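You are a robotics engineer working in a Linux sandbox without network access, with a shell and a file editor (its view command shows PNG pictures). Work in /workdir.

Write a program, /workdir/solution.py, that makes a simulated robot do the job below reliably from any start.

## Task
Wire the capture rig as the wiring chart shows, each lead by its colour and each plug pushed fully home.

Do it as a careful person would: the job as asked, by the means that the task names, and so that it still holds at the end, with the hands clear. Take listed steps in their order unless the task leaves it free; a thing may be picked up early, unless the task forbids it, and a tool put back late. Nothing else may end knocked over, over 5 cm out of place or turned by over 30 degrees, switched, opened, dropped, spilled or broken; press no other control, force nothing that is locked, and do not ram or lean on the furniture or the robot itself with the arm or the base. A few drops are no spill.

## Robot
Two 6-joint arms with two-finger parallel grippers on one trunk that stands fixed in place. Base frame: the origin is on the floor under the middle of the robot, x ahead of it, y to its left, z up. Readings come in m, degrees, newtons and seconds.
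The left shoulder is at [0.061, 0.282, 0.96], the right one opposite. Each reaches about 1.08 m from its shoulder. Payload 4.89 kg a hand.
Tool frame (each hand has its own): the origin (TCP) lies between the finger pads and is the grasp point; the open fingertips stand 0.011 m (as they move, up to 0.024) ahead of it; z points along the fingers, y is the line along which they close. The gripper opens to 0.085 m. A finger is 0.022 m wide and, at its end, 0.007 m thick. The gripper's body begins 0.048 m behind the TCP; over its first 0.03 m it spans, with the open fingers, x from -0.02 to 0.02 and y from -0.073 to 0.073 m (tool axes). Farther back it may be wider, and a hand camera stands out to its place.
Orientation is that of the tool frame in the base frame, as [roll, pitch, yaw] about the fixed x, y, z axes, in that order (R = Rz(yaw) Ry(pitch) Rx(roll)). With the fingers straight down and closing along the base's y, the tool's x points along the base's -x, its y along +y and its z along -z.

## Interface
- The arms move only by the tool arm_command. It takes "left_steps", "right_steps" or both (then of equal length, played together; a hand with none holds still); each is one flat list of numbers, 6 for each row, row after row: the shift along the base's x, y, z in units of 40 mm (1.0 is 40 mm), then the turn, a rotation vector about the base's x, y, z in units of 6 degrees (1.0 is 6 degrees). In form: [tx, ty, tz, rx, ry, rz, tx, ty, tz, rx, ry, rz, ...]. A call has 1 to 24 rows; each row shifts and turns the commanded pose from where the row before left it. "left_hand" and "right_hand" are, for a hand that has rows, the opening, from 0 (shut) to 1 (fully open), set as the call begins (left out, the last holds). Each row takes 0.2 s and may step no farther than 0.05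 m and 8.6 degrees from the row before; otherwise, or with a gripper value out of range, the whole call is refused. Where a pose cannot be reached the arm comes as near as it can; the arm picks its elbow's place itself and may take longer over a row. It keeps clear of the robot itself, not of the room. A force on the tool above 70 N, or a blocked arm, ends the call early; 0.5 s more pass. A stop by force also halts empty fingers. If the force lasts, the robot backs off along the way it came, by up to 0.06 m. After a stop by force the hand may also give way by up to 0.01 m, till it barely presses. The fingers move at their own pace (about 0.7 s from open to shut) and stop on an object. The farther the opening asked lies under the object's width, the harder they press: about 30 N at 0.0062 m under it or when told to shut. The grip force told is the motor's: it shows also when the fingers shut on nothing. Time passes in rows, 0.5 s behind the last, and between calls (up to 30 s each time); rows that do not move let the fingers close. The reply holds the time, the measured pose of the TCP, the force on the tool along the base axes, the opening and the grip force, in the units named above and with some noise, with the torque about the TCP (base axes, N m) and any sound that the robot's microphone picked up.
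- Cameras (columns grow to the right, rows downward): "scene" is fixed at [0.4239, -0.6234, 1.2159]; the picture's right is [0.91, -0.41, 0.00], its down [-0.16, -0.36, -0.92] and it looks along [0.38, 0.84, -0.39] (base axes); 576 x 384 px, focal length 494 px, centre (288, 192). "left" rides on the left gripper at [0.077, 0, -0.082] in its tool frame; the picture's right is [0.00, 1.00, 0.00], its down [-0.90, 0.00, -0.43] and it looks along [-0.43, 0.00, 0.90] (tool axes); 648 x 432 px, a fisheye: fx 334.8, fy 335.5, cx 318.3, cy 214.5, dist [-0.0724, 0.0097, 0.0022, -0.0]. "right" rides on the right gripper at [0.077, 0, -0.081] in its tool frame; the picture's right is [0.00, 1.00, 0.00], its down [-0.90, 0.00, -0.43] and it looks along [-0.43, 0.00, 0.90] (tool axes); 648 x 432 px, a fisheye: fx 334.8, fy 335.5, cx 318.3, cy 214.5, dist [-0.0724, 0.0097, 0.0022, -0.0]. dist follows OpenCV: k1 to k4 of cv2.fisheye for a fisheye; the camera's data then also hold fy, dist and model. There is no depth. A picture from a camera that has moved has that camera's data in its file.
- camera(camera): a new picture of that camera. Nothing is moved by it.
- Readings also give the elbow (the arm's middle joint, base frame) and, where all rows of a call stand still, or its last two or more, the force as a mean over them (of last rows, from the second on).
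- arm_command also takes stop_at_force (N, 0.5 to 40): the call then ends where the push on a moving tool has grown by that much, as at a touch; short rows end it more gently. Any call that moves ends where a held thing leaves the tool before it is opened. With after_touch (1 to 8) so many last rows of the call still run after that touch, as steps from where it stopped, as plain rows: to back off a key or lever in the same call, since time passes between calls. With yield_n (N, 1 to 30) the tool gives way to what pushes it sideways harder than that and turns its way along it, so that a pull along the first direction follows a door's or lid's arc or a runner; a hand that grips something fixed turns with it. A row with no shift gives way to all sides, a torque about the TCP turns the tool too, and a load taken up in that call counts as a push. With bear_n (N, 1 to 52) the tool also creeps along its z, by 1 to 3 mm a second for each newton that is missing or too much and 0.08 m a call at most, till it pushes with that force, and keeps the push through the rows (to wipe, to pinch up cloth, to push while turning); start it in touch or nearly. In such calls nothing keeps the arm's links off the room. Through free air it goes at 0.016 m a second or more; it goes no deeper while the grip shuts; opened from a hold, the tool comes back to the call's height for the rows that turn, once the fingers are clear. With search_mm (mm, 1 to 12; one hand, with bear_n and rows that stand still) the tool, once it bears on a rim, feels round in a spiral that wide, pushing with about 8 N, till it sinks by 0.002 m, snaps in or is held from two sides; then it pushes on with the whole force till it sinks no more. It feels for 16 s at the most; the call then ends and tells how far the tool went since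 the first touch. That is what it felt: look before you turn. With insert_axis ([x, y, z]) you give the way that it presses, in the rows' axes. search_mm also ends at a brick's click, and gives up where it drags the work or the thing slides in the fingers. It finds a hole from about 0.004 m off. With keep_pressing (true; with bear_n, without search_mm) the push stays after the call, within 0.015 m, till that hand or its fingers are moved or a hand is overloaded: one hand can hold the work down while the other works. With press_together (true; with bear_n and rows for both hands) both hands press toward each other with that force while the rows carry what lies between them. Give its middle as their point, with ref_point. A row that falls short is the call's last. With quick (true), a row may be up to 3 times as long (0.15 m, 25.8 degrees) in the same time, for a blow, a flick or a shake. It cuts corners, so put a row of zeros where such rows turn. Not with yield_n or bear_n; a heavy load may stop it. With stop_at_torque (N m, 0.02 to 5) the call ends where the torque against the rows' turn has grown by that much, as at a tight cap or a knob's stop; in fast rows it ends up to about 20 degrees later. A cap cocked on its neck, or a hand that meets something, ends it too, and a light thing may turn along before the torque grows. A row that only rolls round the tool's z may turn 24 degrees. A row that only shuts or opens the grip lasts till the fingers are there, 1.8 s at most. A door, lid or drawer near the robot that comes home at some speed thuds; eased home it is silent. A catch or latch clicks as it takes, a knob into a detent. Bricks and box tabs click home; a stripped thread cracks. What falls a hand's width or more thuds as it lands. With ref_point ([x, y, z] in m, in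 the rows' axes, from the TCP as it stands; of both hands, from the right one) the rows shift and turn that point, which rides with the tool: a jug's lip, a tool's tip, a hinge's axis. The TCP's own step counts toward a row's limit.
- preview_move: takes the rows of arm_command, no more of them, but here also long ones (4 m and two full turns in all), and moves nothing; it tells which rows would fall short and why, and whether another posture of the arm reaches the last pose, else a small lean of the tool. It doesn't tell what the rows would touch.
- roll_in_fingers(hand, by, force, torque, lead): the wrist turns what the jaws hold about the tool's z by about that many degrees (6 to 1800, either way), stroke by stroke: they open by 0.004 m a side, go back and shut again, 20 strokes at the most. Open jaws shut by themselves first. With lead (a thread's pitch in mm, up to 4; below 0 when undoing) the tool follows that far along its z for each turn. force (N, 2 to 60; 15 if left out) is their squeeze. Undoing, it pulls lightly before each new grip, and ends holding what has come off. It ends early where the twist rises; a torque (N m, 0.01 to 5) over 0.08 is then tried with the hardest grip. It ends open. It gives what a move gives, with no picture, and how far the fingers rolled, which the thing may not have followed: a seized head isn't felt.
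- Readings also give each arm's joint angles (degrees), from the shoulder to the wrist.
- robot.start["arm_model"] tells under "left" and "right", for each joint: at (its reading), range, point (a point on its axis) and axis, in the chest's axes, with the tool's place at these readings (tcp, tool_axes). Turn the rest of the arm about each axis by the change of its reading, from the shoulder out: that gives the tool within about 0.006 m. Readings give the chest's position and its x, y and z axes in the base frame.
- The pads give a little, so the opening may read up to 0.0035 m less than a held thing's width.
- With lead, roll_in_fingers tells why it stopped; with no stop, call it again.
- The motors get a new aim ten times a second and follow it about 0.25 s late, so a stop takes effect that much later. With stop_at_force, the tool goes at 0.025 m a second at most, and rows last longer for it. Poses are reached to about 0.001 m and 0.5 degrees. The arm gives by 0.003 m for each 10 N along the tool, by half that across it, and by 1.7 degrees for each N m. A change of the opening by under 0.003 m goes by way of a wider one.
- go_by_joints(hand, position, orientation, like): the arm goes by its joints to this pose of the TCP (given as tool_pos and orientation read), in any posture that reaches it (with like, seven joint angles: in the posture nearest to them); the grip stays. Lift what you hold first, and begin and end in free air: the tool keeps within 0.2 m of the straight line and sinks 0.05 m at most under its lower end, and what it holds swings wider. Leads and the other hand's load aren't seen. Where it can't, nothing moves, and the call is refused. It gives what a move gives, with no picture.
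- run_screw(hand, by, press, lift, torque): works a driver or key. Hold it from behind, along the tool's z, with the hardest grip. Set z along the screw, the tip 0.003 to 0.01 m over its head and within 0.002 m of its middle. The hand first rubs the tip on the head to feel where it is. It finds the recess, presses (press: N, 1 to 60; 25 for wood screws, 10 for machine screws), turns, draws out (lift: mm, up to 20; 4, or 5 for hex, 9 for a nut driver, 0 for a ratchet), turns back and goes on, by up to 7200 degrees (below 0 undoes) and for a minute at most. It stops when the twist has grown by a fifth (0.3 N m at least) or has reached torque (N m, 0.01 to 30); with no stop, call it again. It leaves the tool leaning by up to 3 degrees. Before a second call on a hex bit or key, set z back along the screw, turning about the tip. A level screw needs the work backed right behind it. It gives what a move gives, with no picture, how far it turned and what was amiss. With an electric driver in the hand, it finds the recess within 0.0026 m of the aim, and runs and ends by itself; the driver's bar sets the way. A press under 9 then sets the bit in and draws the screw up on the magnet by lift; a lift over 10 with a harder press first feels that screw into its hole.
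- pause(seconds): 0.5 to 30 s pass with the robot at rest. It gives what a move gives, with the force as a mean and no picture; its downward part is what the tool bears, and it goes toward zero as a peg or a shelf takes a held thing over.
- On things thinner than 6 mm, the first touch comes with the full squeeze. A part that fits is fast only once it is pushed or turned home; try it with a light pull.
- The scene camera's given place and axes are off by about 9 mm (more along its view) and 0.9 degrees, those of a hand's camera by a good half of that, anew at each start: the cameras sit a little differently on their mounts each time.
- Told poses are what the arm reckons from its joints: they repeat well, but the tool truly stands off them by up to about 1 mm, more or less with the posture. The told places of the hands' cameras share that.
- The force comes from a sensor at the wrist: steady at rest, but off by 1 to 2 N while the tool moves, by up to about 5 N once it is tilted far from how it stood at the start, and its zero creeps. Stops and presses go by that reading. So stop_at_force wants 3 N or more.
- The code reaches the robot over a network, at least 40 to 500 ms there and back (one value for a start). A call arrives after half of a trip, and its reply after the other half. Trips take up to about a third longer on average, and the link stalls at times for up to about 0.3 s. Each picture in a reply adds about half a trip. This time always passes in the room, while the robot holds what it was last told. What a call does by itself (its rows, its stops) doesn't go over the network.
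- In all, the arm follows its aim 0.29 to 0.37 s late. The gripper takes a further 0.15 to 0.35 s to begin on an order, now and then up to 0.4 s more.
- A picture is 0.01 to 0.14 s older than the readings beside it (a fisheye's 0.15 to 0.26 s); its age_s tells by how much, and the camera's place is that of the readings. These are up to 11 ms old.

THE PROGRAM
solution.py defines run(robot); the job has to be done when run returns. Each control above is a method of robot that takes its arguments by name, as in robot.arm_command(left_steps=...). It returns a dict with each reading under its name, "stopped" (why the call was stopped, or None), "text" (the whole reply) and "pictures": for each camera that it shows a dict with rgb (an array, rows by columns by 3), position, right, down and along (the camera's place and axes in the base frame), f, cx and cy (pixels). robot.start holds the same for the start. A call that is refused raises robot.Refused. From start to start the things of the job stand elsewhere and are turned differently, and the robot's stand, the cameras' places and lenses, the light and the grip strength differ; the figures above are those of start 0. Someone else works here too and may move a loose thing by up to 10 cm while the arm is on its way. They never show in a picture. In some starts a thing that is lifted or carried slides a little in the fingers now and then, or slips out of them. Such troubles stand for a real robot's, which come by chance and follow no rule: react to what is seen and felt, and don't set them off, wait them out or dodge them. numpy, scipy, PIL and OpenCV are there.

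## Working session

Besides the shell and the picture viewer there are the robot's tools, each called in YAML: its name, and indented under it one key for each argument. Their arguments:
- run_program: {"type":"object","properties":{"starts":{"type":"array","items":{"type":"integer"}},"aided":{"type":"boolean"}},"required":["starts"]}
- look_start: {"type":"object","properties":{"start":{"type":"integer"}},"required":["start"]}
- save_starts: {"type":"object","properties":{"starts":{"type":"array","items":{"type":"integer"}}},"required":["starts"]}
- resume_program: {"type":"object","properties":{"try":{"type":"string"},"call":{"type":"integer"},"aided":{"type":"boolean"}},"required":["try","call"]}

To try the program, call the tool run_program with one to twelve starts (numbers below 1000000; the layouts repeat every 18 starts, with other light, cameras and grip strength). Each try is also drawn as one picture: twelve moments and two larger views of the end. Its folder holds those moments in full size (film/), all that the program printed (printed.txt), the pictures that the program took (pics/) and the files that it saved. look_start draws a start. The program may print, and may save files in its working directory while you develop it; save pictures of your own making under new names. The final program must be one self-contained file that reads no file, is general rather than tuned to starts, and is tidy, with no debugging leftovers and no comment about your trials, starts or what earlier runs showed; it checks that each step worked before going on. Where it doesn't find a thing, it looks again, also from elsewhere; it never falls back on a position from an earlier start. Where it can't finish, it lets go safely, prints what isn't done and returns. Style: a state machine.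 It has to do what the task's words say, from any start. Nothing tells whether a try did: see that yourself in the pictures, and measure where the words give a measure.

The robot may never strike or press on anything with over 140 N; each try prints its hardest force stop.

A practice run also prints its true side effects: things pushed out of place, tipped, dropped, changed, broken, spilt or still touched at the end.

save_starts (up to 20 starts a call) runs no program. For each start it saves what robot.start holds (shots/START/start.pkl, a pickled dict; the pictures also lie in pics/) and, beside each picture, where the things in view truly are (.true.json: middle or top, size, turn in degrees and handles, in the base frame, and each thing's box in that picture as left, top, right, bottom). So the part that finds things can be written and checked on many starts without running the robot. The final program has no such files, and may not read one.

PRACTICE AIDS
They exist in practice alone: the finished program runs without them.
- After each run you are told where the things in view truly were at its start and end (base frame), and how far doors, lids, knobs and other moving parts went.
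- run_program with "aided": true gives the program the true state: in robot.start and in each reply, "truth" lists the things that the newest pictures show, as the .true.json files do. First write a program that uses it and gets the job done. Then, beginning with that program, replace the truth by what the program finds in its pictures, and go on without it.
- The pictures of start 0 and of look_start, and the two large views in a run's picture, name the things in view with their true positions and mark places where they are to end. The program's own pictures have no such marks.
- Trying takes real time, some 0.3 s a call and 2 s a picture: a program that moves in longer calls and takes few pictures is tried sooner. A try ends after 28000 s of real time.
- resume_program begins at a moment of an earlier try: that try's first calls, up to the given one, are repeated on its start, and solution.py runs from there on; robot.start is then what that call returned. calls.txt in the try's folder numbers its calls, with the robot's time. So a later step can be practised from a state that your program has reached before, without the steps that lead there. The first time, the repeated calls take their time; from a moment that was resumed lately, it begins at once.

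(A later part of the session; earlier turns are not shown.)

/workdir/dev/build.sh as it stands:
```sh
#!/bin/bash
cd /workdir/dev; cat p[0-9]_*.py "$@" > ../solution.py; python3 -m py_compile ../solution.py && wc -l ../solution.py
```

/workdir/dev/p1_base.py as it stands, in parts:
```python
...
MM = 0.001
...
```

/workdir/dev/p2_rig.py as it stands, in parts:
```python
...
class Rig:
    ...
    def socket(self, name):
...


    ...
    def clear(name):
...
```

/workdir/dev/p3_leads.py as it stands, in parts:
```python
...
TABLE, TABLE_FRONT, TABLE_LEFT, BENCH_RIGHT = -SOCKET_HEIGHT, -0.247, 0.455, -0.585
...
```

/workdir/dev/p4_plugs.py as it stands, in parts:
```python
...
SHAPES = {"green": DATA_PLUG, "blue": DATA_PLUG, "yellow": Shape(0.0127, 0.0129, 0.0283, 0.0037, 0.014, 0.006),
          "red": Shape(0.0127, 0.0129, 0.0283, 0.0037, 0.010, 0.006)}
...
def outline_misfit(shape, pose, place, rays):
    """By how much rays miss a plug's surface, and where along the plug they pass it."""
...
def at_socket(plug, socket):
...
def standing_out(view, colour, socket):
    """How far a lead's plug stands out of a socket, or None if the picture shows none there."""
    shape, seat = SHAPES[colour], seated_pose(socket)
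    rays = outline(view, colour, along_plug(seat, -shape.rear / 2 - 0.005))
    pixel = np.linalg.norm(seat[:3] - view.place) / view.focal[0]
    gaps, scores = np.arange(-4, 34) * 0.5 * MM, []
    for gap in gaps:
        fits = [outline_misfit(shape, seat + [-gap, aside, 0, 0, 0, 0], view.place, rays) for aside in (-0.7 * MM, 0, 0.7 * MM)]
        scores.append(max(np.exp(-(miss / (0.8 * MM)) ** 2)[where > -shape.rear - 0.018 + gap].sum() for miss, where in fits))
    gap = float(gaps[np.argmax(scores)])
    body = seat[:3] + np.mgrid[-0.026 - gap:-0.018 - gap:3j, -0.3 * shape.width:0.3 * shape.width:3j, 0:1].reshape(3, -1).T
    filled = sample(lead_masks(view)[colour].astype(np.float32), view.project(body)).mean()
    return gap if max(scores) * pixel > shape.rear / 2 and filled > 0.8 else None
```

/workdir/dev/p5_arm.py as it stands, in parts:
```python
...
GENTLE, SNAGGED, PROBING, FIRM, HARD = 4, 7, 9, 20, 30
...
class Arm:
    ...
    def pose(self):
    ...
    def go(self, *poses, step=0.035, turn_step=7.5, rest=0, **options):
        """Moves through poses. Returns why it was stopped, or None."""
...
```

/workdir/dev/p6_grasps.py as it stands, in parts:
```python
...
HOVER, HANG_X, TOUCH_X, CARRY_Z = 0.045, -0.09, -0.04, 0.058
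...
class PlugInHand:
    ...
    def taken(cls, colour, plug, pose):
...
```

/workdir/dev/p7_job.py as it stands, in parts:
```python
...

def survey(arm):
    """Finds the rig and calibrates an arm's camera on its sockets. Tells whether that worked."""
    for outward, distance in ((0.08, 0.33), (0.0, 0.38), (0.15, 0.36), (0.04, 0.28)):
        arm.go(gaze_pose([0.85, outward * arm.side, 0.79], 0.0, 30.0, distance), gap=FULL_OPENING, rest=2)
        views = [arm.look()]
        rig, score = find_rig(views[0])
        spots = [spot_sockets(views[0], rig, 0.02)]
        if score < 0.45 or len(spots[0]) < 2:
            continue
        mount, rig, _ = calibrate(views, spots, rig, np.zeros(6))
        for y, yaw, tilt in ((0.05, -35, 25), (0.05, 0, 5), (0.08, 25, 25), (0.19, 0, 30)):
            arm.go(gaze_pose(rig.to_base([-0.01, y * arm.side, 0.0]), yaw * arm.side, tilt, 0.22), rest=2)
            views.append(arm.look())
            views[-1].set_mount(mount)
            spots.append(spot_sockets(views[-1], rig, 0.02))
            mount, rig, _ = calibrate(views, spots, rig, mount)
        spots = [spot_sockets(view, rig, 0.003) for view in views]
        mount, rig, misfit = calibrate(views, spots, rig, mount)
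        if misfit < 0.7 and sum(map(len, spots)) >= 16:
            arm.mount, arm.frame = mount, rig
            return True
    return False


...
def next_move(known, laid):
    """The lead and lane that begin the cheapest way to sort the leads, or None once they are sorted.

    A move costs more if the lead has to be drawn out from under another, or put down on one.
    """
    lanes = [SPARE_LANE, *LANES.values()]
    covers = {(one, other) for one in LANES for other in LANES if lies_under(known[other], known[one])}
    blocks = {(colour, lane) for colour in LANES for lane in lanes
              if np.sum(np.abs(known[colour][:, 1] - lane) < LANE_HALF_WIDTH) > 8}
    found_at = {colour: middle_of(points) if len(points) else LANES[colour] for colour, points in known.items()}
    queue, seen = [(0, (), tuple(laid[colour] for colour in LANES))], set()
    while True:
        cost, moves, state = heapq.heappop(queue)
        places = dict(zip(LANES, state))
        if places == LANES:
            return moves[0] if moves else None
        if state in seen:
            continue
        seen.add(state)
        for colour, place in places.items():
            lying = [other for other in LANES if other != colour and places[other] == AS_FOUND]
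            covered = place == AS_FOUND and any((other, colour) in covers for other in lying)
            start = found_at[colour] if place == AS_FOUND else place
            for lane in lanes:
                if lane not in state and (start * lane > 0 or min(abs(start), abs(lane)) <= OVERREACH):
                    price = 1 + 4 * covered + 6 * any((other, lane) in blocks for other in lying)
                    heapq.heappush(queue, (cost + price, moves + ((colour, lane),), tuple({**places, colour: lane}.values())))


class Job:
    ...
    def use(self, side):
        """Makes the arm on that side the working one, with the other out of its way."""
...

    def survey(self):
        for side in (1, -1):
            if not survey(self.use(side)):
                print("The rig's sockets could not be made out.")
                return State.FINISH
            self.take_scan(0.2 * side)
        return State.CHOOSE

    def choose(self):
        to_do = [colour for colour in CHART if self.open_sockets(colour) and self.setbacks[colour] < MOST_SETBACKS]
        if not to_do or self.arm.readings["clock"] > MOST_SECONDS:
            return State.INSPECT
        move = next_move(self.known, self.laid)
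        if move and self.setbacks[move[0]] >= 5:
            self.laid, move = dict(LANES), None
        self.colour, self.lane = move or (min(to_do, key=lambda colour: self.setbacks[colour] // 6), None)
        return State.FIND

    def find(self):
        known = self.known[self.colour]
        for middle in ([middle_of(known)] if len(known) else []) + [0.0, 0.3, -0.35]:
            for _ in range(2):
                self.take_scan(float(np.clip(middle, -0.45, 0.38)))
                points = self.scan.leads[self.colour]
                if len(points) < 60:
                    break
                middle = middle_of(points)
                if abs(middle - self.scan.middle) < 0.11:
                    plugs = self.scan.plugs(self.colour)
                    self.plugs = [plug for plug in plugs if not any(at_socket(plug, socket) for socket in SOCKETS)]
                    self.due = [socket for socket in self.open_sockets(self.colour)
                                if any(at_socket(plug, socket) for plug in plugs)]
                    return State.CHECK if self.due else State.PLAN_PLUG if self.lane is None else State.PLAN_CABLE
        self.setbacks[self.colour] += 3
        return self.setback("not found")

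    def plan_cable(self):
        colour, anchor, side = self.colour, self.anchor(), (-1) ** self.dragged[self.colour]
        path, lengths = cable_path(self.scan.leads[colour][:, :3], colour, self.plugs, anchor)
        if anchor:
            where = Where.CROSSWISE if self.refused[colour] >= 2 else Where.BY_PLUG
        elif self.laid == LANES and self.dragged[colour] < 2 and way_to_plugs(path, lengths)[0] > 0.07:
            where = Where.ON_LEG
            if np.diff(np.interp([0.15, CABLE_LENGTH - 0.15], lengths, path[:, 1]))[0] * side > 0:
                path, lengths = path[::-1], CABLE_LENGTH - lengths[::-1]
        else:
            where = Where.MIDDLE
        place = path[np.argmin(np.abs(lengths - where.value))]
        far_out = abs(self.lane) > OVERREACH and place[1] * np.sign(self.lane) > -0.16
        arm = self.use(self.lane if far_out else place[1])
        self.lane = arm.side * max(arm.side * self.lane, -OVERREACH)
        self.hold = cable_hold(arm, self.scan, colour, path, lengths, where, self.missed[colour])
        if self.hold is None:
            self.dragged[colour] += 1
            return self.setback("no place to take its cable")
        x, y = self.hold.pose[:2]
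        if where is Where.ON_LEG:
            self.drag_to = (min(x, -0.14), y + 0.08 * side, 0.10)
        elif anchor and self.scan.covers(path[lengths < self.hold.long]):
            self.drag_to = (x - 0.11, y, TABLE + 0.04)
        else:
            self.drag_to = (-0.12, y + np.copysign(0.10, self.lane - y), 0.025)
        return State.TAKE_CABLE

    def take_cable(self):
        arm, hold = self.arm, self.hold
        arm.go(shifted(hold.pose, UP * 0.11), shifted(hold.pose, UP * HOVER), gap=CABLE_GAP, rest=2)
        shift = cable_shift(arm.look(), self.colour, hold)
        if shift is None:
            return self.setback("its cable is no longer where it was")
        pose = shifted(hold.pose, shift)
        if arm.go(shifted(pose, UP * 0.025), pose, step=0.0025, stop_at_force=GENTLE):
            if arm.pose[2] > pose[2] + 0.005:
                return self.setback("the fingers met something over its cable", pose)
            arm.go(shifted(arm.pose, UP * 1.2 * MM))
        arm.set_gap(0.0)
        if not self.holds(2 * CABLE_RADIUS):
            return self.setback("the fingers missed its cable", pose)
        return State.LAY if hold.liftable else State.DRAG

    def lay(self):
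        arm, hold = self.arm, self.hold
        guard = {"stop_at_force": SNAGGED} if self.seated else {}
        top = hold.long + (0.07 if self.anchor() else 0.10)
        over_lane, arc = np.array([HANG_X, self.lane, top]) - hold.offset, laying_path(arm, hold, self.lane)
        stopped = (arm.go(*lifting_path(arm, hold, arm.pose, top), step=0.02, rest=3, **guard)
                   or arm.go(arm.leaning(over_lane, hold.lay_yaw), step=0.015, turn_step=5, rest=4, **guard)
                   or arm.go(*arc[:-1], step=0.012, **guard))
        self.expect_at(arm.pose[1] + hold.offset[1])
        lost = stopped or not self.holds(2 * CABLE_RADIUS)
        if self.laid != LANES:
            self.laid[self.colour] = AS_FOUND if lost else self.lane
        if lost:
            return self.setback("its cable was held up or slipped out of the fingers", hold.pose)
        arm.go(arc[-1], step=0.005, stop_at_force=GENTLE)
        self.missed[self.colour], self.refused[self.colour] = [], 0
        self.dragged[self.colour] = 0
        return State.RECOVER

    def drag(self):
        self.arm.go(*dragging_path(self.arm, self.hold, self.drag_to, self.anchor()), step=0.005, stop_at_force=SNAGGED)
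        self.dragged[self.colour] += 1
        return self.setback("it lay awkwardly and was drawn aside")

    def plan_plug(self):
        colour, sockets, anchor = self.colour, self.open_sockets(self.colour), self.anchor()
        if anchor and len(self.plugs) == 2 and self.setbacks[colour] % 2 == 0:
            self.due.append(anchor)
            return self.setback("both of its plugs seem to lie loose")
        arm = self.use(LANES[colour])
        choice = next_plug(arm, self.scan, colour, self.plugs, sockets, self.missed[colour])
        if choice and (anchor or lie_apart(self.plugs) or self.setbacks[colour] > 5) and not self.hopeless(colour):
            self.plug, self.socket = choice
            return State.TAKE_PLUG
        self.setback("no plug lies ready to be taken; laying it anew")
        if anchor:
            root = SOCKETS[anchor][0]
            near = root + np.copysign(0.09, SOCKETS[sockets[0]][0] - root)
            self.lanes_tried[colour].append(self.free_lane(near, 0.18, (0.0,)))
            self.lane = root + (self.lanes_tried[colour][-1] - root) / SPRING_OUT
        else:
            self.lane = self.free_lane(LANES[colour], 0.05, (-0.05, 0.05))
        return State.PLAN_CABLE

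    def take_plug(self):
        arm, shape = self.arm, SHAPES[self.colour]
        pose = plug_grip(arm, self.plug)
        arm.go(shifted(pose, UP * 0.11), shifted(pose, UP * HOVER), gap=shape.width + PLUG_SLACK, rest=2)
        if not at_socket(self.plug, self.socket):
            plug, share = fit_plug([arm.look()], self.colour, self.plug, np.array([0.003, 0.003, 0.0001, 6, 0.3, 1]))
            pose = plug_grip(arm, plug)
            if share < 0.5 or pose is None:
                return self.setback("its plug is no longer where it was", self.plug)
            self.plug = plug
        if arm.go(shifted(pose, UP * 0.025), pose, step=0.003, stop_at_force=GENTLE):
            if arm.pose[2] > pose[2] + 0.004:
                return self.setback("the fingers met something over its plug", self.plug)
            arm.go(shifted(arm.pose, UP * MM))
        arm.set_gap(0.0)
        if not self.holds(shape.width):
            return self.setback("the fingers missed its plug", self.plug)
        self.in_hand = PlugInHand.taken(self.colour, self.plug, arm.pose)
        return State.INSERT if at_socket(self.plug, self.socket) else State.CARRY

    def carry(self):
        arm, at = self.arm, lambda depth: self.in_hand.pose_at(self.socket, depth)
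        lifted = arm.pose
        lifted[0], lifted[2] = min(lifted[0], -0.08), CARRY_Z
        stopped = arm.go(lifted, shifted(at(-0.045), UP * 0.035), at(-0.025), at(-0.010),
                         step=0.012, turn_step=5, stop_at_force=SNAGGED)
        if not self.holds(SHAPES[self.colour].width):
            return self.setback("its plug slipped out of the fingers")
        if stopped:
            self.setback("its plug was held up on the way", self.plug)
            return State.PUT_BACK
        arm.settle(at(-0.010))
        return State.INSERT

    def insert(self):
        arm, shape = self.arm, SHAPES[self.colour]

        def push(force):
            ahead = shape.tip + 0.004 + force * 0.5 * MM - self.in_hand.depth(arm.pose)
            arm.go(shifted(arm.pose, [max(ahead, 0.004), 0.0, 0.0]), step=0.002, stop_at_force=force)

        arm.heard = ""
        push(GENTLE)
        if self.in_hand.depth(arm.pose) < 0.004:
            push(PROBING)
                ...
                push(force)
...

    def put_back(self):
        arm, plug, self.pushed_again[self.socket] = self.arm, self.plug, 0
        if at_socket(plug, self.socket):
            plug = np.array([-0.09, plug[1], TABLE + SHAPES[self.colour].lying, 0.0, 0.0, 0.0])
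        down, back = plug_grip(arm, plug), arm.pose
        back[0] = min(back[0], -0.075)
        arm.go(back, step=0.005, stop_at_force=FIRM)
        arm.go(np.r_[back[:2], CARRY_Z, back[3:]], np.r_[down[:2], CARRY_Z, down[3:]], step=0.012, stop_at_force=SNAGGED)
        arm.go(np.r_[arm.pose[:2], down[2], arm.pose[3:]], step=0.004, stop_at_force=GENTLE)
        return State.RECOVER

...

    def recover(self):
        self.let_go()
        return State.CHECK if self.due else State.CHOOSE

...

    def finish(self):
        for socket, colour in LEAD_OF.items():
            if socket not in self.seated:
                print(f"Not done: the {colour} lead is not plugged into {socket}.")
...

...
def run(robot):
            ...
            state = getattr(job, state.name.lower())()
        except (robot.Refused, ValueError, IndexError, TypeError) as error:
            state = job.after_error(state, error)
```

```bash
cd /workdir && cat runs/017_start1012/printed.txt; cat runs/017_start500016/printed.txt; sed -n 1,60p runs/017_start1016/log.txt | cut -c1-200
```

```text
red lead: no plug lies ready to be taken; laying it anew
All eight plugs are home.
green lead: no plug lies ready to be taken; laying it anew
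green lead: it lay awkwardly and was drawn aside
green lead: no plug lies ready to be taken; laying it anew
All eight plugs are home.
    scan 0.2 rec 5
      {'green': 581, 'blue': 62, 'yellow': 91, 'red': 665}
    scan -0.2 rec 13
      {'green': 104, 'blue': 580, 'yellow': 595, 'red': 141}
[0-34 t=48 cpu=4.0] survey right -> CHOOSE [(array([ 0.8128, -0.0354,  0.7911]), -0.05029656235327656, array([-0.0001, -0.0002,  0.0004, -0.0046, -0.0027,  0.0026])), (array([ 0.8128, -0.0351,  0.7893
[34-34 t=48 cpu=0.0] choose right -> FIND ('yellow', -0.47)
    scan -0.248 rec 16
      {'green': 45, 'blue': 593, 'yellow': 585, 'red': 73}
[34-40 t=57 cpu=2.0] find right -> PLAN_CABLE ([array([-0.08  , -0.1104, -0.044 , 92.0358,  0.    ,  1.6443]), array([ -0.0445,  -0.1495,  -0.044 , 101.5768,   0.    ,   3.2342])], [])
    cable_path (58, array([-0.0786, -0.151 , -0.044 ]), array([-0.0427, -0.1567, -0.044 ]), array([0.    , 0.4713]))
[40-40 t=57 cpu=0.1] plan_cable right -> TAKE_CABLE (array([-0.0518, -0.3654, -0.0282, 17.7772,  0.    ,  0.    ]), 0.191, 0.249, -90, array([ 0.    , -0.0409]), np.True_, -0.47, array([-0.12  , -0.46
    cable_shift [-0.  0.  0.]
    call 43 stop: stopped in row 19 (right hand): the force on the tool changed by as much as was asked; the commanded pose now  | heard  [-0.052  -0.3655 -0.0251 17.6051  0.2     0.2   ] gap 0.0124 F
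[40-45 t=71 cpu=0.1] take_cable right -> LAY (array([-0.0522, -0.3656, -0.0241, 17.6051,  0.2   ,  0.2   ]), 0.0037)
[45-52 t=97 cpu=0.1] lay right -> RECOVER 
[52-54 t=102 cpu=0.0] recover right -> CHOOSE 
[54-54 t=102 cpu=0.0] choose right -> FIND ('blue', -0.3)
    scan -0.25 rec 20
      {'green': 32, 'blue': 622, 'yellow': 579, 'red': 78}
[54-60 t=110 cpu=1.7] find right -> PLAN_CABLE ([array([ -0.2096,  -0.1376,  -0.043 , 115.3368,   0.    ,   2.5313]), array([ -0.1587,  -0.1325,  -0.043 , 110.6029,   0.    ,   1.1755])], [])
    cable_path (58, array([-0.1447, -0.1698, -0.043 ]), array([-0.2058, -0.1449, -0.0433]), array([0.  , 0.47]))
[60-60 t=110 cpu=0.1] plan_cable right -> TAKE_CABLE (array([-0.0936, -0.354 , -0.0282, -1.0694,  0.    ,  0.    ]), 0.217, 0.223, -90, array([-0.  ,  0.03]), np.True_, -0.3, array([-0.12 , -0.254,  0
    cable_shift [0.     0.0005 0.    ]
    call 63 stop: stopped in row 19 (right hand): the force on the tool changed by as much as was asked; the commanded pose now  | heard  [-0.0936 -0.3535 -0.0252 -0.7949  0.1    -0.2   ] gap 0.0124 F
[60-65 t=123 cpu=0.1] take_cable right -> LAY (array([-0.0934, -0.3534, -0.0239, -0.7949,  0.1   , -0.2   ]), 0.0032)
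[65-70 t=147 cpu=0.1] lay right -> RECOVER 
[70-72 t=151 cpu=0.0] recover right -> CHOOSE 
[72-72 t=151 cpu=0.0] choose right -> FIND ('green', -0.09)
    scan 0.244 rec 24
      {'green': 587, 'blue': 37, 'yellow': 0, 'red': 687}
[72-79 t=162 cpu=1.4] find left -> PLAN_CABLE ([array([ -0.0847,   0.1067,  -0.043 , -83.9407,   0.    ,   4.0498]), array([ -0.0384,   0.1271,  -0.043 , -83.9778,   0.    ,   3.7115])], [])
    cable_path (59, array([-0.0426,  0.1666, -0.043 ]), array([-0.086 ,  0.1173, -0.0438]), array([0.    , 0.4715]))
[79-79 t=162 cpu=0.1] plan_cable left -> TAKE_CABLE (array([-0.0903,  0.3529, -0.0282, 15.2893,  0.    ,  0.    ]), 0.22, 0.22, 90, array([-0.    , -0.0081]), np.True_, -0.09, array([-0.12  ,  0.2529,
    cable_shift [-0.  0.  0.]
    call 82 stop: stopped in row 20 (left hand): the force on the tool changed by as much as was asked; the commanded pose now l | heard  [-0.0892  0.3519 -0.0262 15.2503 -0.2    -0.    ] gap 0.0129 F
[79-84 t=174 cpu=0.1] take_cable left -> LAY (array([-0.0891,  0.352 , -0.0252, 15.2503, -0.2   , -0.    ]), 0.0037)
[84-90 t=199 cpu=0.1] lay left -> RECOVER 
[90-92 t=204 cpu=0.0] recover left -> CHOOSE 
[92-92 t=204 cpu=0.0] choose left -> FIND ('red', 0.3)
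    scan 0.218 rec 28
      {'green': 252, 'blue': 47, 'yellow': 0, 'red': 667}
[92-98 t=213 cpu=1.8] find left -> PLAN_CABLE ([array([ -0.2033,   0.088 ,  -0.044 , -69.2934,   0.    ,  -3.6054]), array([ -0.1642,   0.1197,  -0.044 , -69.3066,   0.    ,  -1.9996])], [])
    cable_path (59, array([-0.1785,  0.1577, -0.044 ]), array([-0.2055,  0.0939, -0.0438]), array([0.    , 0.4724]))
[98-98 t=213 cpu=0.1] plan_cable left -> TAKE_CABLE (array([-0.2753,  0.3214, -0.0374, 34.9584,  0.    ,  0.    ]), 0.22, 0.22, 90, array([-0.    , -0.0114]), np.True_, 0.3, array([-0.12  ,  0.2214,  
    cable_shift [-0.  0.  0.]
[98-102 t=225 cpu=0.1] take_cable left -> LAY (array([-0.2759,  0.3209, -0.0382, 35.0503,  0.1   , -0.1   ]), 0.0028)
[102-107 t=247 cpu=0.0] lay left -> RECOVER 
[107-109 t=251 cpu=0.0] recover left -> CHOOSE 
[109-109 t=251 cpu=0.0] choose left -> FIND ('blue', 0.09)
    scan -0.3 rec 32
      {'green': 570, 'blue': 655, 'yellow': 633, 'red': 16}
[109-116 t=262 cpu=1.7] find right -> PLAN_CABLE ([array([-0.0572, -0.3479, -0.043 ,  0.1252,  0.    , -2.3728]), array([-0.0679, -0.2775, -0.043 , -2.4206,  0.    ,  0.8996])], [])
    cable_path (58, array([-0.097, -0.348, -0.043]), array([-0.0756, -0.2772, -0.0425]), array([0.    , 0.4702]))
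[116-116 t=262 cpu=0.1] plan_cable right -> TAKE_CABLE (array([-0.2955, -0.3325, -0.0347, 88.8845,  0.    ,  0.    ]), 0.219, 0.221, 90, array([0.    , 0.0157]), np.True_, 0.09, array([-0.12  , -0.232
    cable_shift [-0.  0.  0.]
[116-120 t=275 cpu=0.1] take_cable right -> LAY (array([-0.2956, -0.3315, -0.0352, 89.0051, -0.1   , -0.1   ]), 0.0028)
[120-126 t=301 cpu=0.1] lay right -> RECOVER 
[126-128 t=305 cpu=0.0] recover right -> CHOOSE 
[128-128 t=305 cpu=0.0] choose right -> FIND ('yellow', -0.3)
    scan -0.444 rec 36
```

```bash
cd /workdir && python3 - <<'E'
def edit(p, pairs):
    s=open(p).read()
    for a,b in pairs:
        assert s.count(a)==1,(p,a,s.count(a))
        s=s.replace(a,b)
    open(p,'w').write(s)

edit('dev/p4_plugs.py',[
('''        fits = [outline_misfit(shape, seat + [-gap, aside, 0, 0, 0, 0], view.place, rays) for aside in (-0.7 * MM, 0, 0.7 * MM)]
        scores.append(max(np.exp(-(miss / (0.8 * MM)) ** 2)[where > -shape.rear - 0.018 + gap].sum() for miss, where in fits))
''','''        fits = [outline_misfit(shape, seat + [-gap, aside, 0, 0, 0, 0], view.place, rays)
                for aside in (-0.7 * MM, 0, 0.7 * MM)]
        scores.append(max(np.exp(-(miss / (0.8 * MM)) ** 2)[where > -shape.rear - 0.018 + gap].sum()
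                          for miss, where in fits))
'''),
('''    body = seat[:3] + np.mgrid[-0.026 - gap:-0.018 - gap:3j, -0.3 * shape.width:0.3 * shape.width:3j, 0:1].reshape(3, -1).T
''','''    body = [seat[:3] + [x - gap, y * shape.width, 0.0] for x in (-0.026, -0.022, -0.018) for y in (-0.3, 0.0, 0.3)]
'''),
])
edit('dev/p7_job.py',[
('def survey(arm):','def calibrate_arm(arm):'),
('if not survey(self.use(side)):','if not calibrate_arm(self.use(side)):'),
('''                    heapq.heappush(queue, (cost + price, moves + ((colour, lane),), tuple({**places, colour: lane}.values())))
''','''                    then = tuple({**places, colour: lane}.values())
                    heapq.heappush(queue, (cost + price, moves + ((colour, lane),), then))
'''),
('''    def survey(self):
''','''    def survey(self):
        """Calibrates both hands on the rig and takes a first look at the leads."""
'''),
('''    def choose(self):
''','''    def choose(self):
        """Picks the lead to work on: one to be sorted into a lane first, else one to be plugged in."""
'''),
('''    def find(self):
''','''    def find(self):
        """Looks for the lead where it was seen last, then over the rest of the table."""
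'''),
('''    def plan_cable(self):
''','''    def plan_cable(self):
        """Picks a grip on the cable from which to lay the lead, or at least to draw it clear."""
'''),
('''    def take_cable(self):
''','''    def take_cable(self):
        """Looks at the cable once more from close by and pinches it."""
'''),
('''    def lay(self):
''','''    def lay(self):
        """Lifts the lead till it hangs and lays it down in its lane."""
'''),
('''    def drag(self):
''','''    def drag(self):
        """Draws the cable aside."""
'''),
('''    def plan_plug(self):
''','''    def plan_plug(self):
        """Picks a plug and its socket, or has the lead laid anew if no plug can be taken."""
'''),
('''    def take_plug(self):
''','''    def take_plug(self):
        """Looks at the plug once more from close by and grips its body."""
'''),
('''    def carry(self):
''','''    def carry(self):
        """Brings the plug, level, to just before its socket."""
'''),
('''    def insert(self):
''','''    def insert(self):
        """Feels the plug into its socket, then pushes till it clicks."""
'''),
('''    def put_back(self):
        arm, plug, self.pushed_again[self.socket] = self.arm, self.plug, 0
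        if at_socket(plug, self.socket):
            plug = np.array([-0.09, plug[1], TABLE + SHAPES[self.colour].lying, 0.0, 0.0, 0.0])
''','''    def put_back(self):
        """Draws the held plug away from the rig and sets it down on the table."""
        arm, plug = self.arm, self.plug
        self.pushed_again[self.socket] = 0
        if at_socket(plug, self.socket):
            plug = np.array([-0.09, plug[1], TABLE + SHAPES[self.colour].lying, 0.0, 0.0, 0.0])
'''),
('''        arm.go(np.r_[back[:2], CARRY_Z, back[3:]], np.r_[down[:2], CARRY_Z, down[3:]], step=0.012, stop_at_force=SNAGGED)
''','''        arm.go(*[np.r_[pose[:2], CARRY_Z, pose[3:]] for pose in (back, down)], step=0.012, stop_at_force=SNAGGED)
'''),
('''    def recover(self):
''','''    def recover(self):
        """Frees the hand before anything else is begun."""
'''),
('''    def finish(self):
''','''    def finish(self):
        """Tells what is left undone and takes the hands clear."""
'''),
('except (robot.Refused, ValueError, IndexError, TypeError) as error:','except (robot.Refused, cv2.error, ValueError, IndexError, TypeError) as error:'),
])
E
dev/build.sh debug.py; awk 'length>120 {print FILENAME":"FNR": "length}' dev/p[0-9]_*.py
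```

```text
1535 ../solution.py
```

run_program:
  starts: [2016,2017,2018,2021,2022,2027,300010,300019,300016,300014,300021,300023]

```text
start 2016: the program ran to its end; ended at 645 s after 306 calls; force stops 0; side effects: none; picture: runs/018_start2016/film.png
truly, at the start (base frame, m): red lead middle [0.68, 0.319, 0.743]; red plug middle [0.65, 0.183, 0.746], turned 176.0 degrees; red plug middle [0.686, 0.196, 0.747], turned 170.0 degrees; blue lead middle [0.717, -0.042, 0.743]; blue plug middle [0.668, 0.091, 0.747], turned 10.0 degrees; blue plug middle [0.718, 0.085, 0.747], turned 11.0 degrees; green lead middle [0.731, 0.205, 0.744]; green plug middle [0.768, 0.068, 0.747], turned -158.0 degrees; green plug middle [0.806, 0.101, 0.747], turned -157.0 degrees; yellow lead middle [0.728, -0.151, 0.744]; yellow plug middle [0.755, -0.013, 0.747], turned -22.0 degrees; yellow plug middle [0.801, -0.043, 0.746], turned -22.0 degrees
truly, at the end (base frame, m): red lead middle [0.725, 0.237, 0.766]; red plug middle [0.848, 0.143, 0.79], turned -90.0 degrees; red plug middle [0.848, 0.325, 0.79], turned -90.0 degrees; blue lead middle [0.722, 0.157, 0.765]; blue plug middle [0.849, 0.23, 0.79], turned -90.0 degrees; blue plug middle [0.85, 0.091, 0.79], turned -90.0 degrees; green lead middle [0.722, -0.026, 0.765]; green plug middle [0.85, -0.1, 0.79], turned -90.0 degrees; green plug middle [0.85, 0.039, 0.79], turned -90.0 degrees; yellow lead middle [0.724, -0.102, 0.766]; yellow plug middle [0.85, -0.013, 0.79], turned -90.0 degrees; yellow plug middle [0.85, -0.185, 0.79], turned -90.0 degrees; roller post middle [0.733, -0.545, 0.764], turned -90.0 degrees; roller post middle [0.739, -0.6, 0.764], turned -90.0 degrees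; roller post middle [0.733, -0.655, 0.764], turned -90.0 degrees
All eight plugs are home.

start 2017: the program ran to its end; ended at 633 s after 304 calls; force stops 0; side effects: none; picture: runs/018_start2017/film.png
truly, at the start (base frame, m): red lead middle [0.656, 0.204, 0.743]; red plug middle [0.613, 0.068, 0.746], turned 174.0 degrees; red plug middle [0.643, 0.087, 0.746], turned 160.0 degrees; blue lead middle [0.631, -0.143, 0.743]; blue plug middle [0.623, -0.001, 0.747], turned -6.0 degrees; blue plug middle [0.669, -0.023, 0.747], turned -6.0 degrees; green lead middle [0.699, 0.243, 0.744]; green plug middle [0.732, 0.109, 0.747], turned -160.0 degrees; green plug middle [0.75, 0.127, 0.747], turned -163.0 degrees; yellow lead middle [0.713, -0.175, 0.743]; yellow plug middle [0.725, -0.033, 0.746], turned -14.0 degrees; yellow plug middle [0.768, -0.06, 0.746], turned -14.0 degrees
truly, at the end (base frame, m): red lead middle [0.675, 0.187, 0.766]; red plug middle [0.798, 0.093, 0.79], turned -90.0 degrees; red plug middle [0.798, 0.275, 0.79], turned -90.0 degrees; blue lead middle [0.672, 0.107, 0.764]; blue plug middle [0.8, 0.18, 0.79], turned -90.0 degrees; blue plug middle [0.8, 0.041, 0.79], turned -90.0 degrees; green lead middle [0.672, -0.076, 0.764]; green plug middle [0.8, -0.15, 0.79], turned -90.0 degrees; green plug middle [0.8, -0.011, 0.79], turned -90.0 degrees; yellow lead middle [0.674, -0.152, 0.766]; yellow plug middle [0.8, -0.063, 0.79], turned -90.0 degrees; yellow plug middle [0.8, -0.235, 0.79], turned -90.0 degrees; roller post middle [0.683, -0.595, 0.764], turned -90.0 degrees; roller post middle [0.689, -0.65, 0.764], turned -90.0 degrees; roller post middle [0.683, -0.705, 0.764], turned -90.0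 degrees; stage platter middle [0.823, -0.68, 0.759], turned -80.0 degrees
All eight plugs are home.

start 2018: the program ran to its end; ended at 697 s after 300 calls; force stops 0; side effects: none; picture: runs/018_start2018/film.png
truly, at the start (base frame, m): red lead middle [0.613, 0.282, 0.743]; red plug middle [0.622, 0.142, 0.746], turned -167.0 degrees; red plug middle [0.665, 0.168, 0.746], turned -167.0 degrees; blue lead middle [0.691, -0.238, 0.745]; blue plug middle [0.607, -0.125, 0.747], turned 26.0 degrees; blue plug middle [0.66, -0.114, 0.747], turned 24.0 degrees; green lead middle [0.772, 0.277, 0.743]; green plug middle [0.72, 0.147, 0.747], turned 162.0 degrees; green plug middle [0.771, 0.148, 0.747], turned 162.0 degrees; yellow lead middle [0.695, -0.164, 0.743]; yellow plug middle [0.703, -0.022, 0.746], turned -13.0 degrees; yellow plug middle [0.746, -0.048, 0.746], turned -11.0 degrees
truly, at the end (base frame, m): red lead middle [0.675, 0.187, 0.766]; red plug middle [0.798, 0.093, 0.79], turned -90.0 degrees; red plug middle [0.798, 0.275, 0.79], turned -90.0 degrees; blue lead middle [0.672, 0.107, 0.764]; blue plug middle [0.8, 0.18, 0.79], turned -90.0 degrees; blue plug middle [0.799, 0.041, 0.79], turned -90.0 degrees; green lead middle [0.672, -0.085, 0.765]; green plug middle [0.8, -0.15, 0.79], turned -90.0 degrees; green plug middle [0.8, -0.011, 0.79], turned -90.0 degrees; yellow lead middle [0.674, -0.152, 0.766]; yellow plug middle [0.8, -0.063, 0.79], turned -90.0 degrees; yellow plug middle [0.8, -0.235, 0.79], turned -90.0 degrees; roller post middle [0.683, -0.595, 0.764], turned -90.0 degrees; roller post middle [0.689, -0.65, 0.764], turned -90.0 degrees; roller post middle [0.683, -0.705, 0.764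], turned -90.0 degrees; stage platter middle [0.823, -0.68, 0.759], turned -80.0 degrees
All eight plugs are home.

start 2021: the program ran to its end; ended at 750 s after 304 calls; force stops 0; side effects: none; picture: runs/018_start2021/film.png
truly, at the start (base frame, m): red lead middle [0.583, 0.292, 0.742]; red plug middle [0.641, 0.164, 0.746], turned -146.0 degrees; red plug middle [0.672, 0.204, 0.746], turned -146.0 degrees; blue lead middle [0.611, -0.188, 0.743]; blue plug middle [0.594, -0.047, 0.747], turned -2.0 degrees; blue plug middle [0.641, -0.065, 0.747], turned -2.0 degrees; green lead middle [0.708, 0.208, 0.743]; green plug middle [0.722, 0.065, 0.747], turned -159.0 degrees; green plug middle [0.761, 0.097, 0.747], turned -159.0 degrees; yellow lead middle [0.765, -0.155, 0.743]; yellow plug middle [0.716, -0.022, 0.746], turned 11.0 degrees; yellow plug middle [0.766, -0.028, 0.746], turned 11.0 degrees
truly, at the end (base frame, m): red lead middle [0.675, 0.187, 0.766]; red plug middle [0.798, 0.093, 0.79], turned -90.0 degrees; red plug middle [0.798, 0.275, 0.79], turned -90.0 degrees; blue lead middle [0.672, 0.107, 0.764]; blue plug middle [0.8, 0.18, 0.79], turned -90.0 degrees; blue plug middle [0.8, 0.041, 0.79], turned -90.0 degrees; green lead middle [0.673, -0.068, 0.764]; green plug middle [0.8, -0.15, 0.79], turned -90.0 degrees; green plug middle [0.8, -0.011, 0.79], turned -90.0 degrees; yellow lead middle [0.674, -0.152, 0.766]; yellow plug middle [0.8, -0.063, 0.79], turned -90.0 degrees; yellow plug middle [0.8, -0.235, 0.79], turned -90.0 degrees; roller post middle [0.683, -0.595, 0.764], turned -90.0 degrees; roller post middle [0.689, -0.65, 0.764], turned -90.0 degrees; roller post middle [0.683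, -0.705, 0.764], turned -90.0 degrees; stage platter middle [0.823, -0.68, 0.759], turned -80.0 degrees
All eight plugs are home.

start 2022: the program ran to its end; ended at 681 s after 309 calls; force stops 0; side effects: none; picture: runs/018_start2022/film.png
truly, at the start (base frame, m): red lead middle [0.665, 0.212, 0.743]; red plug middle [0.615, 0.085, 0.746], turned 171.0 degrees; red plug middle [0.663, 0.083, 0.746], turned 172.0 degrees; blue lead middle [0.685, -0.134, 0.743]; blue plug middle [0.742, -0.011, 0.747], turned -23.0 degrees; blue plug middle [0.78, -0.045, 0.747], turned -23.0 degrees; green lead middle [0.732, 0.229, 0.744]; green plug middle [0.746, 0.087, 0.747], turned -170.0 degrees; green plug middle [0.776, 0.115, 0.747], turned -166.0 degrees; yellow lead middle [0.773, -0.264, 0.743]; yellow plug middle [0.733, -0.127, 0.746], turned 7.0 degrees; yellow plug middle [0.783, -0.138, 0.746], turned 7.0 degrees; roller post middle [0.683, -0.595, 0.764], turned -90.0 degrees
truly, at the end (base frame, m): red lead middle [0.675, 0.188, 0.766]; red plug middle [0.798, 0.093, 0.79], turned -90.0 degrees; red plug middle [0.798, 0.275, 0.79], turned -90.0 degrees; blue lead middle [0.675, 0.124, 0.765]; blue plug middle [0.799, 0.18, 0.79], turned -90.0 degrees; blue plug middle [0.799, 0.041, 0.79], turned -90.0 degrees; green lead middle [0.672, -0.075, 0.765]; green plug middle [0.8, -0.149, 0.79], turned -90.0 degrees; green plug middle [0.8, -0.01, 0.79], turned -90.0 degrees; yellow lead middle [0.674, -0.151, 0.766]; yellow plug middle [0.8, -0.063, 0.79], turned -90.0 degrees; yellow plug middle [0.8, -0.235, 0.79], turned -90.0 degrees; roller post middle [0.683, -0.595, 0.764], turned -90.0 degrees; roller post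 middle [0.689, -0.65, 0.764], turned -90.0 degrees; roller post middle [0.683, -0.705, 0.764], turned -90.0 degrees; stage platter middle [0.823, -0.68, 0.759], turned -80.0 degrees
All eight plugs are home.

start 2027: the program ran to its end; ended at 679 s after 310 calls; force stops 0; side effects: none; picture: runs/018_start2027/film.png
truly, at the start (base frame, m): red lead middle [0.576, 0.177, 0.741]; red plug middle [0.603, 0.039, 0.746], turned -159.0 degrees; red plug middle [0.643, 0.071, 0.746], turned -159.0 degrees; blue lead middle [0.628, -0.257, 0.743]; blue plug middle [0.645, -0.116, 0.747], turned -16.0 degrees; blue plug middle [0.686, -0.145, 0.747], turned -16.0 degrees; green lead middle [0.76, 0.149, 0.743]; green plug middle [0.741, 0.008, 0.747], turned -178.0 degrees; green plug middle [0.789, 0.026, 0.747], turned -178.0 degrees; yellow lead middle [0.744, -0.211, 0.743]; yellow plug middle [0.72, -0.07, 0.746], turned 0.0 degrees; yellow plug middle [0.768, -0.086, 0.746], turned 0.0 degrees
truly, at the end (base frame, m): red lead middle [0.675, 0.137, 0.766]; red plug middle [0.798, 0.043, 0.79], turned -90.0 degrees; red plug middle [0.798, 0.225, 0.79], turned -90.0 degrees; blue lead middle [0.672, 0.057, 0.764]; blue plug middle [0.799, 0.13, 0.79], turned -90.0 degrees; blue plug middle [0.8, -0.009, 0.79], turned -90.0 degrees; green lead middle [0.672, -0.126, 0.764]; green plug middle [0.8, -0.2, 0.79], turned -90.0 degrees; green plug middle [0.799, -0.061, 0.79], turned -90.0 degrees; yellow lead middle [0.674, -0.202, 0.766]; yellow plug middle [0.8, -0.113, 0.79], turned -90.0 degrees; yellow plug middle [0.8, -0.285, 0.79], turned -90.0 degrees; roller post middle [0.683, -0.645, 0.764], turned -90.0 degrees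; roller post middle [0.689, -0.7, 0.764], turned -90.0 degrees; roller post middle [0.683, -0.755, 0.764], turned -90.0 degrees
All eight plugs are home.

start 300010: the program ran to its end; ended at 869 s after 347 calls; force stops 0; side effects: none; picture: runs/018_start300010/film.png
truly, at the start (base frame, m): red lead middle [0.543, 0.243, 0.712]; red plug middle [0.597, 0.121, 0.746], turned 25.0 degrees; red plug middle [0.627, 0.168, 0.746], turned -47.0 degrees; blue lead middle [0.614, -0.202, 0.744]; blue plug middle [0.612, -0.058, 0.747], turned -6.0 degrees; blue plug middle [0.654, -0.086, 0.747], turned -6.0 degrees; green lead middle [0.663, 0.223, 0.743]; green plug middle [0.702, 0.09, 0.747], turned -155.0 degrees; green plug middle [0.741, 0.12, 0.747], turned -152.0 degrees; yellow lead middle [0.696, -0.143, 0.744]; yellow plug middle [0.729, -0.006, 0.746], turned -21.0 degrees; yellow plug middle [0.768, -0.036, 0.746], turned -23.0 degrees
truly, at the end (base frame, m): red lead middle [0.678, 0.17, 0.773]; red plug middle [0.798, 0.275, 0.79], turned 90.0 degrees; red plug middle [0.798, 0.093, 0.79], turned -160.0 degrees; blue lead middle [0.672, 0.107, 0.765]; blue plug middle [0.8, 0.18, 0.79], turned -90.0 degrees; blue plug middle [0.8, 0.041, 0.79], turned -90.0 degrees; green lead middle [0.672, -0.077, 0.764]; green plug middle [0.8, -0.15, 0.79], turned -90.0 degrees; green plug middle [0.799, -0.011, 0.79], turned -90.0 degrees; yellow lead middle [0.674, -0.151, 0.766]; yellow plug middle [0.8, -0.063, 0.79], turned -90.0 degrees; yellow plug middle [0.8, -0.235, 0.79], turned -90.0 degrees; roller post middle [0.683, -0.595, 0.764], turned -90.0 degrees; roller post middle [0.689, -0.65, 0.764], turned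 -90.0 degrees; roller post middle [0.683, -0.705, 0.764], turned -90.0 degrees; stage platter middle [0.823, -0.68, 0.759], turned -80.0 degrees
red lead: no plug lies ready to be taken; laying it anew
red lead: the fingers met something over its cable
red lead: no plug lies ready to be taken; laying it anew
red lead: it lay awkwardly and was drawn aside
red lead: no plug lies ready to be taken; laying it anew
red lead: it lay awkwardly and was drawn aside
All eight plugs are home.

start 300019: the program ran to its end; ended at 843 s after 371 calls; force stops 0; side effects: none; picture: runs/018_start300019/film.png
truly, at the start (base frame, m): red lead middle [0.745, 0.132, 0.76]; red plug middle [0.646, 0.034, 0.746], turned -152.0 degrees; red plug middle [0.704, 0.019, 0.746], turned -118.0 degrees; blue lead middle [0.705, -0.339, 0.743]; blue plug middle [0.681, -0.199, 0.747], turned 0.0 degrees; blue plug middle [0.729, -0.215, 0.747], turned 0.0 degrees; green lead middle [0.735, 0.105, 0.744]; green plug middle [0.763, -0.04, 0.747], turned -158.0 degrees; green plug middle [0.835, 0.019, 0.747], turned -146.0 degrees; yellow lead middle [0.765, -0.274, 0.743]; yellow plug middle [0.755, -0.13, 0.746], turned -15.0 degrees; yellow plug middle [0.798, -0.157, 0.746], turned -15.0 degrees
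truly, at the end (base frame, m): red lead middle [0.725, 0.081, 0.771]; red plug middle [0.848, 0.175, 0.79], turned 90.0 degrees; red plug middle [0.848, -0.007, 0.79], turned 90.0 degrees; blue lead middle [0.722, 0.007, 0.765]; blue plug middle [0.85, 0.08, 0.79], turned -90.0 degrees; blue plug middle [0.849, -0.059, 0.79], turned -90.0 degrees; green lead middle [0.722, -0.18, 0.765]; green plug middle [0.849, -0.25, 0.79], turned -90.0 degrees; green plug middle [0.85, -0.111, 0.79], turned -90.0 degrees; yellow lead middle [0.726, -0.262, 0.766]; yellow plug middle [0.85, -0.163, 0.79], turned -90.0 degrees; yellow plug middle [0.85, -0.335, 0.79], turned -90.0 degrees; roller post middle [0.733, -0.695, 0.764], turned -90.0 degrees; roller post middle [0.739, -0.75, 0.764], turned -90.0 degrees
All eight plugs are home.

start 300016: the program ran to its end; ended at 802 s after 322 calls; force stops 0; side effects: none; picture: runs/018_start300016/film.png
truly, at the start (base frame, m): red lead middle [0.726, 0.328, 0.743]; red plug middle [0.687, 0.193, 0.746], turned 173.0 degrees; red plug middle [0.736, 0.204, 0.746], turned 173.0 degrees; blue lead middle [0.748, -0.21, 0.746]; blue plug middle [0.673, -0.088, 0.747], turned 21.0 degrees; blue plug middle [0.725, -0.086, 0.748], turned 20.0 degrees; green lead middle [0.795, 0.213, 0.743]; green plug middle [0.783, 0.071, 0.747], turned -175.0 degrees; green plug middle [0.83, 0.091, 0.747], turned -175.0 degrees; yellow lead middle [0.766, -0.148, 0.744]; yellow plug middle [0.784, -0.01, 0.746], turned -16.0 degrees; yellow plug middle [0.827, -0.033, 0.746], turned -17.0 degrees
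truly, at the end (base frame, m): red lead middle [0.725, 0.237, 0.766]; red plug middle [0.848, 0.143, 0.79], turned -90.0 degrees; red plug middle [0.848, 0.325, 0.79], turned -90.0 degrees; blue lead middle [0.722, 0.158, 0.763]; blue plug middle [0.849, 0.23, 0.79], turned -90.0 degrees; blue plug middle [0.849, 0.091, 0.789], turned -90.0 degrees; green lead middle [0.722, -0.026, 0.765]; green plug middle [0.85, -0.1, 0.79], turned -90.0 degrees; green plug middle [0.85, 0.039, 0.79], turned -90.0 degrees; yellow lead middle [0.724, -0.1, 0.766]; yellow plug middle [0.85, -0.013, 0.79], turned -90.0 degrees; yellow plug middle [0.85, -0.185, 0.79], turned -90.0 degrees; roller post middle [0.733, -0.545, 0.764], turned -90.0 degrees; roller post middle [0.739, -0.6, 0.764], turned -90.0 degrees; roller post middle [0.733, -0.655, 0.764], turned -90.0 degrees
yellow lead: no plug lies ready to be taken; laying it anew
All eight plugs are home.

start 300014: the program ran to its end; ended at 713 s after 321 calls; force stops 0; side effects: none; picture: runs/018_start300014/film.png
truly, at the start (base frame, m): red lead middle [0.576, 0.205, 0.741]; red plug middle [0.604, 0.067, 0.746], turned -159.0 degrees; red plug middle [0.643, 0.099, 0.746], turned -159.0 degrees; blue lead middle [0.688, -0.303, 0.743]; blue plug middle [0.609, -0.185, 0.747], turned 25.0 degrees; blue plug middle [0.659, -0.18, 0.747], turned 22.0 degrees; green lead middle [0.736, 0.227, 0.743]; green plug middle [0.726, 0.085, 0.747], turned -175.0 degrees; green plug middle [0.772, 0.105, 0.747], turned -175.0 degrees; yellow lead middle [0.753, -0.309, 0.744]; yellow plug middle [0.733, -0.159, 0.746], turned 2.0 degrees; yellow plug middle [0.771, -0.197, 0.746], turned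 11.0 degrees
truly, at the end (base frame, m): red lead middle [0.675, 0.137, 0.766]; red plug middle [0.798, 0.043, 0.79], turned -90.0 degrees; red plug middle [0.798, 0.225, 0.79], turned -90.0 degrees; blue lead middle [0.672, 0.057, 0.765]; blue plug middle [0.8, 0.13, 0.79], turned -90.0 degrees; blue plug middle [0.8, -0.009, 0.79], turned -90.0 degrees; green lead middle [0.672, -0.126, 0.764]; green plug middle [0.8, -0.2, 0.79], turned -90.0 degrees; green plug middle [0.799, -0.061, 0.789], turned -90.0 degrees; yellow lead middle [0.674, -0.202, 0.766]; yellow plug middle [0.8, -0.113, 0.79], turned -90.0 degrees; yellow plug middle [0.8, -0.285, 0.79], turned -90.0 degrees; roller post middle [0.683, -0.645, 0.764], turned -90.0 degrees; roller post middle [0.689, -0.7, 0.764], turned -90.0 degrees; roller post middle [0.683, -0.755, 0.764], turned -90.0 degrees
All eight plugs are home.

start 300021: the program ran to its end; ended at 650 s after 309 calls; force stops 0; side effects: none; picture: runs/018_start300021/film.png
truly, at the start (base frame, m): red lead middle [0.66, 0.17, 0.744]; red plug middle [0.667, 0.026, 0.746], turned -169.0 degrees; red plug middle [0.711, 0.059, 0.746], turned -166.0 degrees; blue lead middle [0.711, -0.207, 0.744]; blue plug middle [0.681, -0.068, 0.747], turned 4.0 degrees; blue plug middle [0.73, -0.081, 0.747], turned 1.0 degrees; green lead middle [0.723, 0.197, 0.744]; green plug middle [0.774, 0.064, 0.747], turned -150.0 degrees; green plug middle [0.807, 0.102, 0.747], turned -150.0 degrees; yellow lead middle [0.741, -0.236, 0.744]; yellow plug middle [0.782, -0.11, 0.747], turned -32.0 degrees; yellow plug middle [0.815, -0.123, 0.746], turned -23.0 degrees
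truly, at the end (base frame, m): red lead middle [0.725, 0.138, 0.766]; red plug middle [0.848, 0.043, 0.79], turned -90.0 degrees; red plug middle [0.848, 0.225, 0.79], turned -90.0 degrees; blue lead middle [0.722, 0.057, 0.764]; blue plug middle [0.849, 0.13, 0.789], turned -90.0 degrees; blue plug middle [0.85, -0.009, 0.79], turned -90.0 degrees; green lead middle [0.722, -0.126, 0.764]; green plug middle [0.85, -0.2, 0.79], turned -90.0 degrees; green plug middle [0.85, -0.06, 0.79], turned -90.0 degrees; yellow lead middle [0.724, -0.202, 0.765]; yellow plug middle [0.85, -0.113, 0.79], turned -90.0 degrees; yellow plug middle [0.85, -0.285, 0.789], turned -90.0 degrees; roller post middle [0.733, -0.645, 0.764], turned -90.0 degrees; roller post middle [0.739, -0.7, 0.764], turned -90.0 degrees; roller post middle [0.733, -0.755, 0.764], turned -90.0 degrees
All eight plugs are home.

start 300023: the program ran to its end; ended at 749 s after 297 calls; force stops 0; side effects: none; picture: runs/018_start300023/film.png
truly, at the start (base frame, m): red lead middle [0.614, 0.22, 0.743]; red plug middle [0.635, 0.081, 0.746], turned -162.0 degrees; red plug middle [0.675, 0.111, 0.746], turned -162.0 degrees; blue lead middle [0.697, -0.183, 0.744]; blue plug middle [0.612, -0.065, 0.747], turned 30.0 degrees; blue plug middle [0.661, -0.067, 0.747], turned 28.0 degrees; green lead middle [0.762, 0.177, 0.743]; green plug middle [0.721, 0.044, 0.747], turned 167.0 degrees; green plug middle [0.772, 0.049, 0.747], turned 167.0 degrees; yellow lead middle [0.769, -0.206, 0.743]; yellow plug middle [0.723, -0.072, 0.746], turned 11.0 degrees; yellow plug middle [0.773, -0.079, 0.746], turned 9.0 degrees; roller post middle [0.683, -0.595, 0.764], turned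 -90.0 degrees
truly, at the end (base frame, m): red lead middle [0.675, 0.186, 0.766]; red plug middle [0.798, 0.093, 0.79], turned -90.0 degrees; red plug middle [0.798, 0.275, 0.79], turned -90.0 degrees; blue lead middle [0.672, 0.107, 0.765]; blue plug middle [0.8, 0.18, 0.79], turned -90.0 degrees; blue plug middle [0.8, 0.041, 0.79], turned -90.0 degrees; green lead middle [0.672, -0.084, 0.765]; green plug middle [0.8, -0.15, 0.79], turned -90.0 degrees; green plug middle [0.8, -0.011, 0.79], turned -90.0 degrees; yellow lead middle [0.674, -0.152, 0.766]; yellow plug middle [0.8, -0.063, 0.79], turned -90.0 degrees; yellow plug middle [0.8, -0.235, 0.79], turned -90.0 degrees; roller post middle [0.683, -0.595, 0.764], turned -90.0 degrees; roller post middle [0.689, -0.65, 0.764], turned -90.0 degrees; roller post middle [0.683, -0.705, 0.764], turned -90.0 degrees; stage platter middle [0.823, -0.68, 0.759], turned -80.0 degrees
All eight plugs are home.
```

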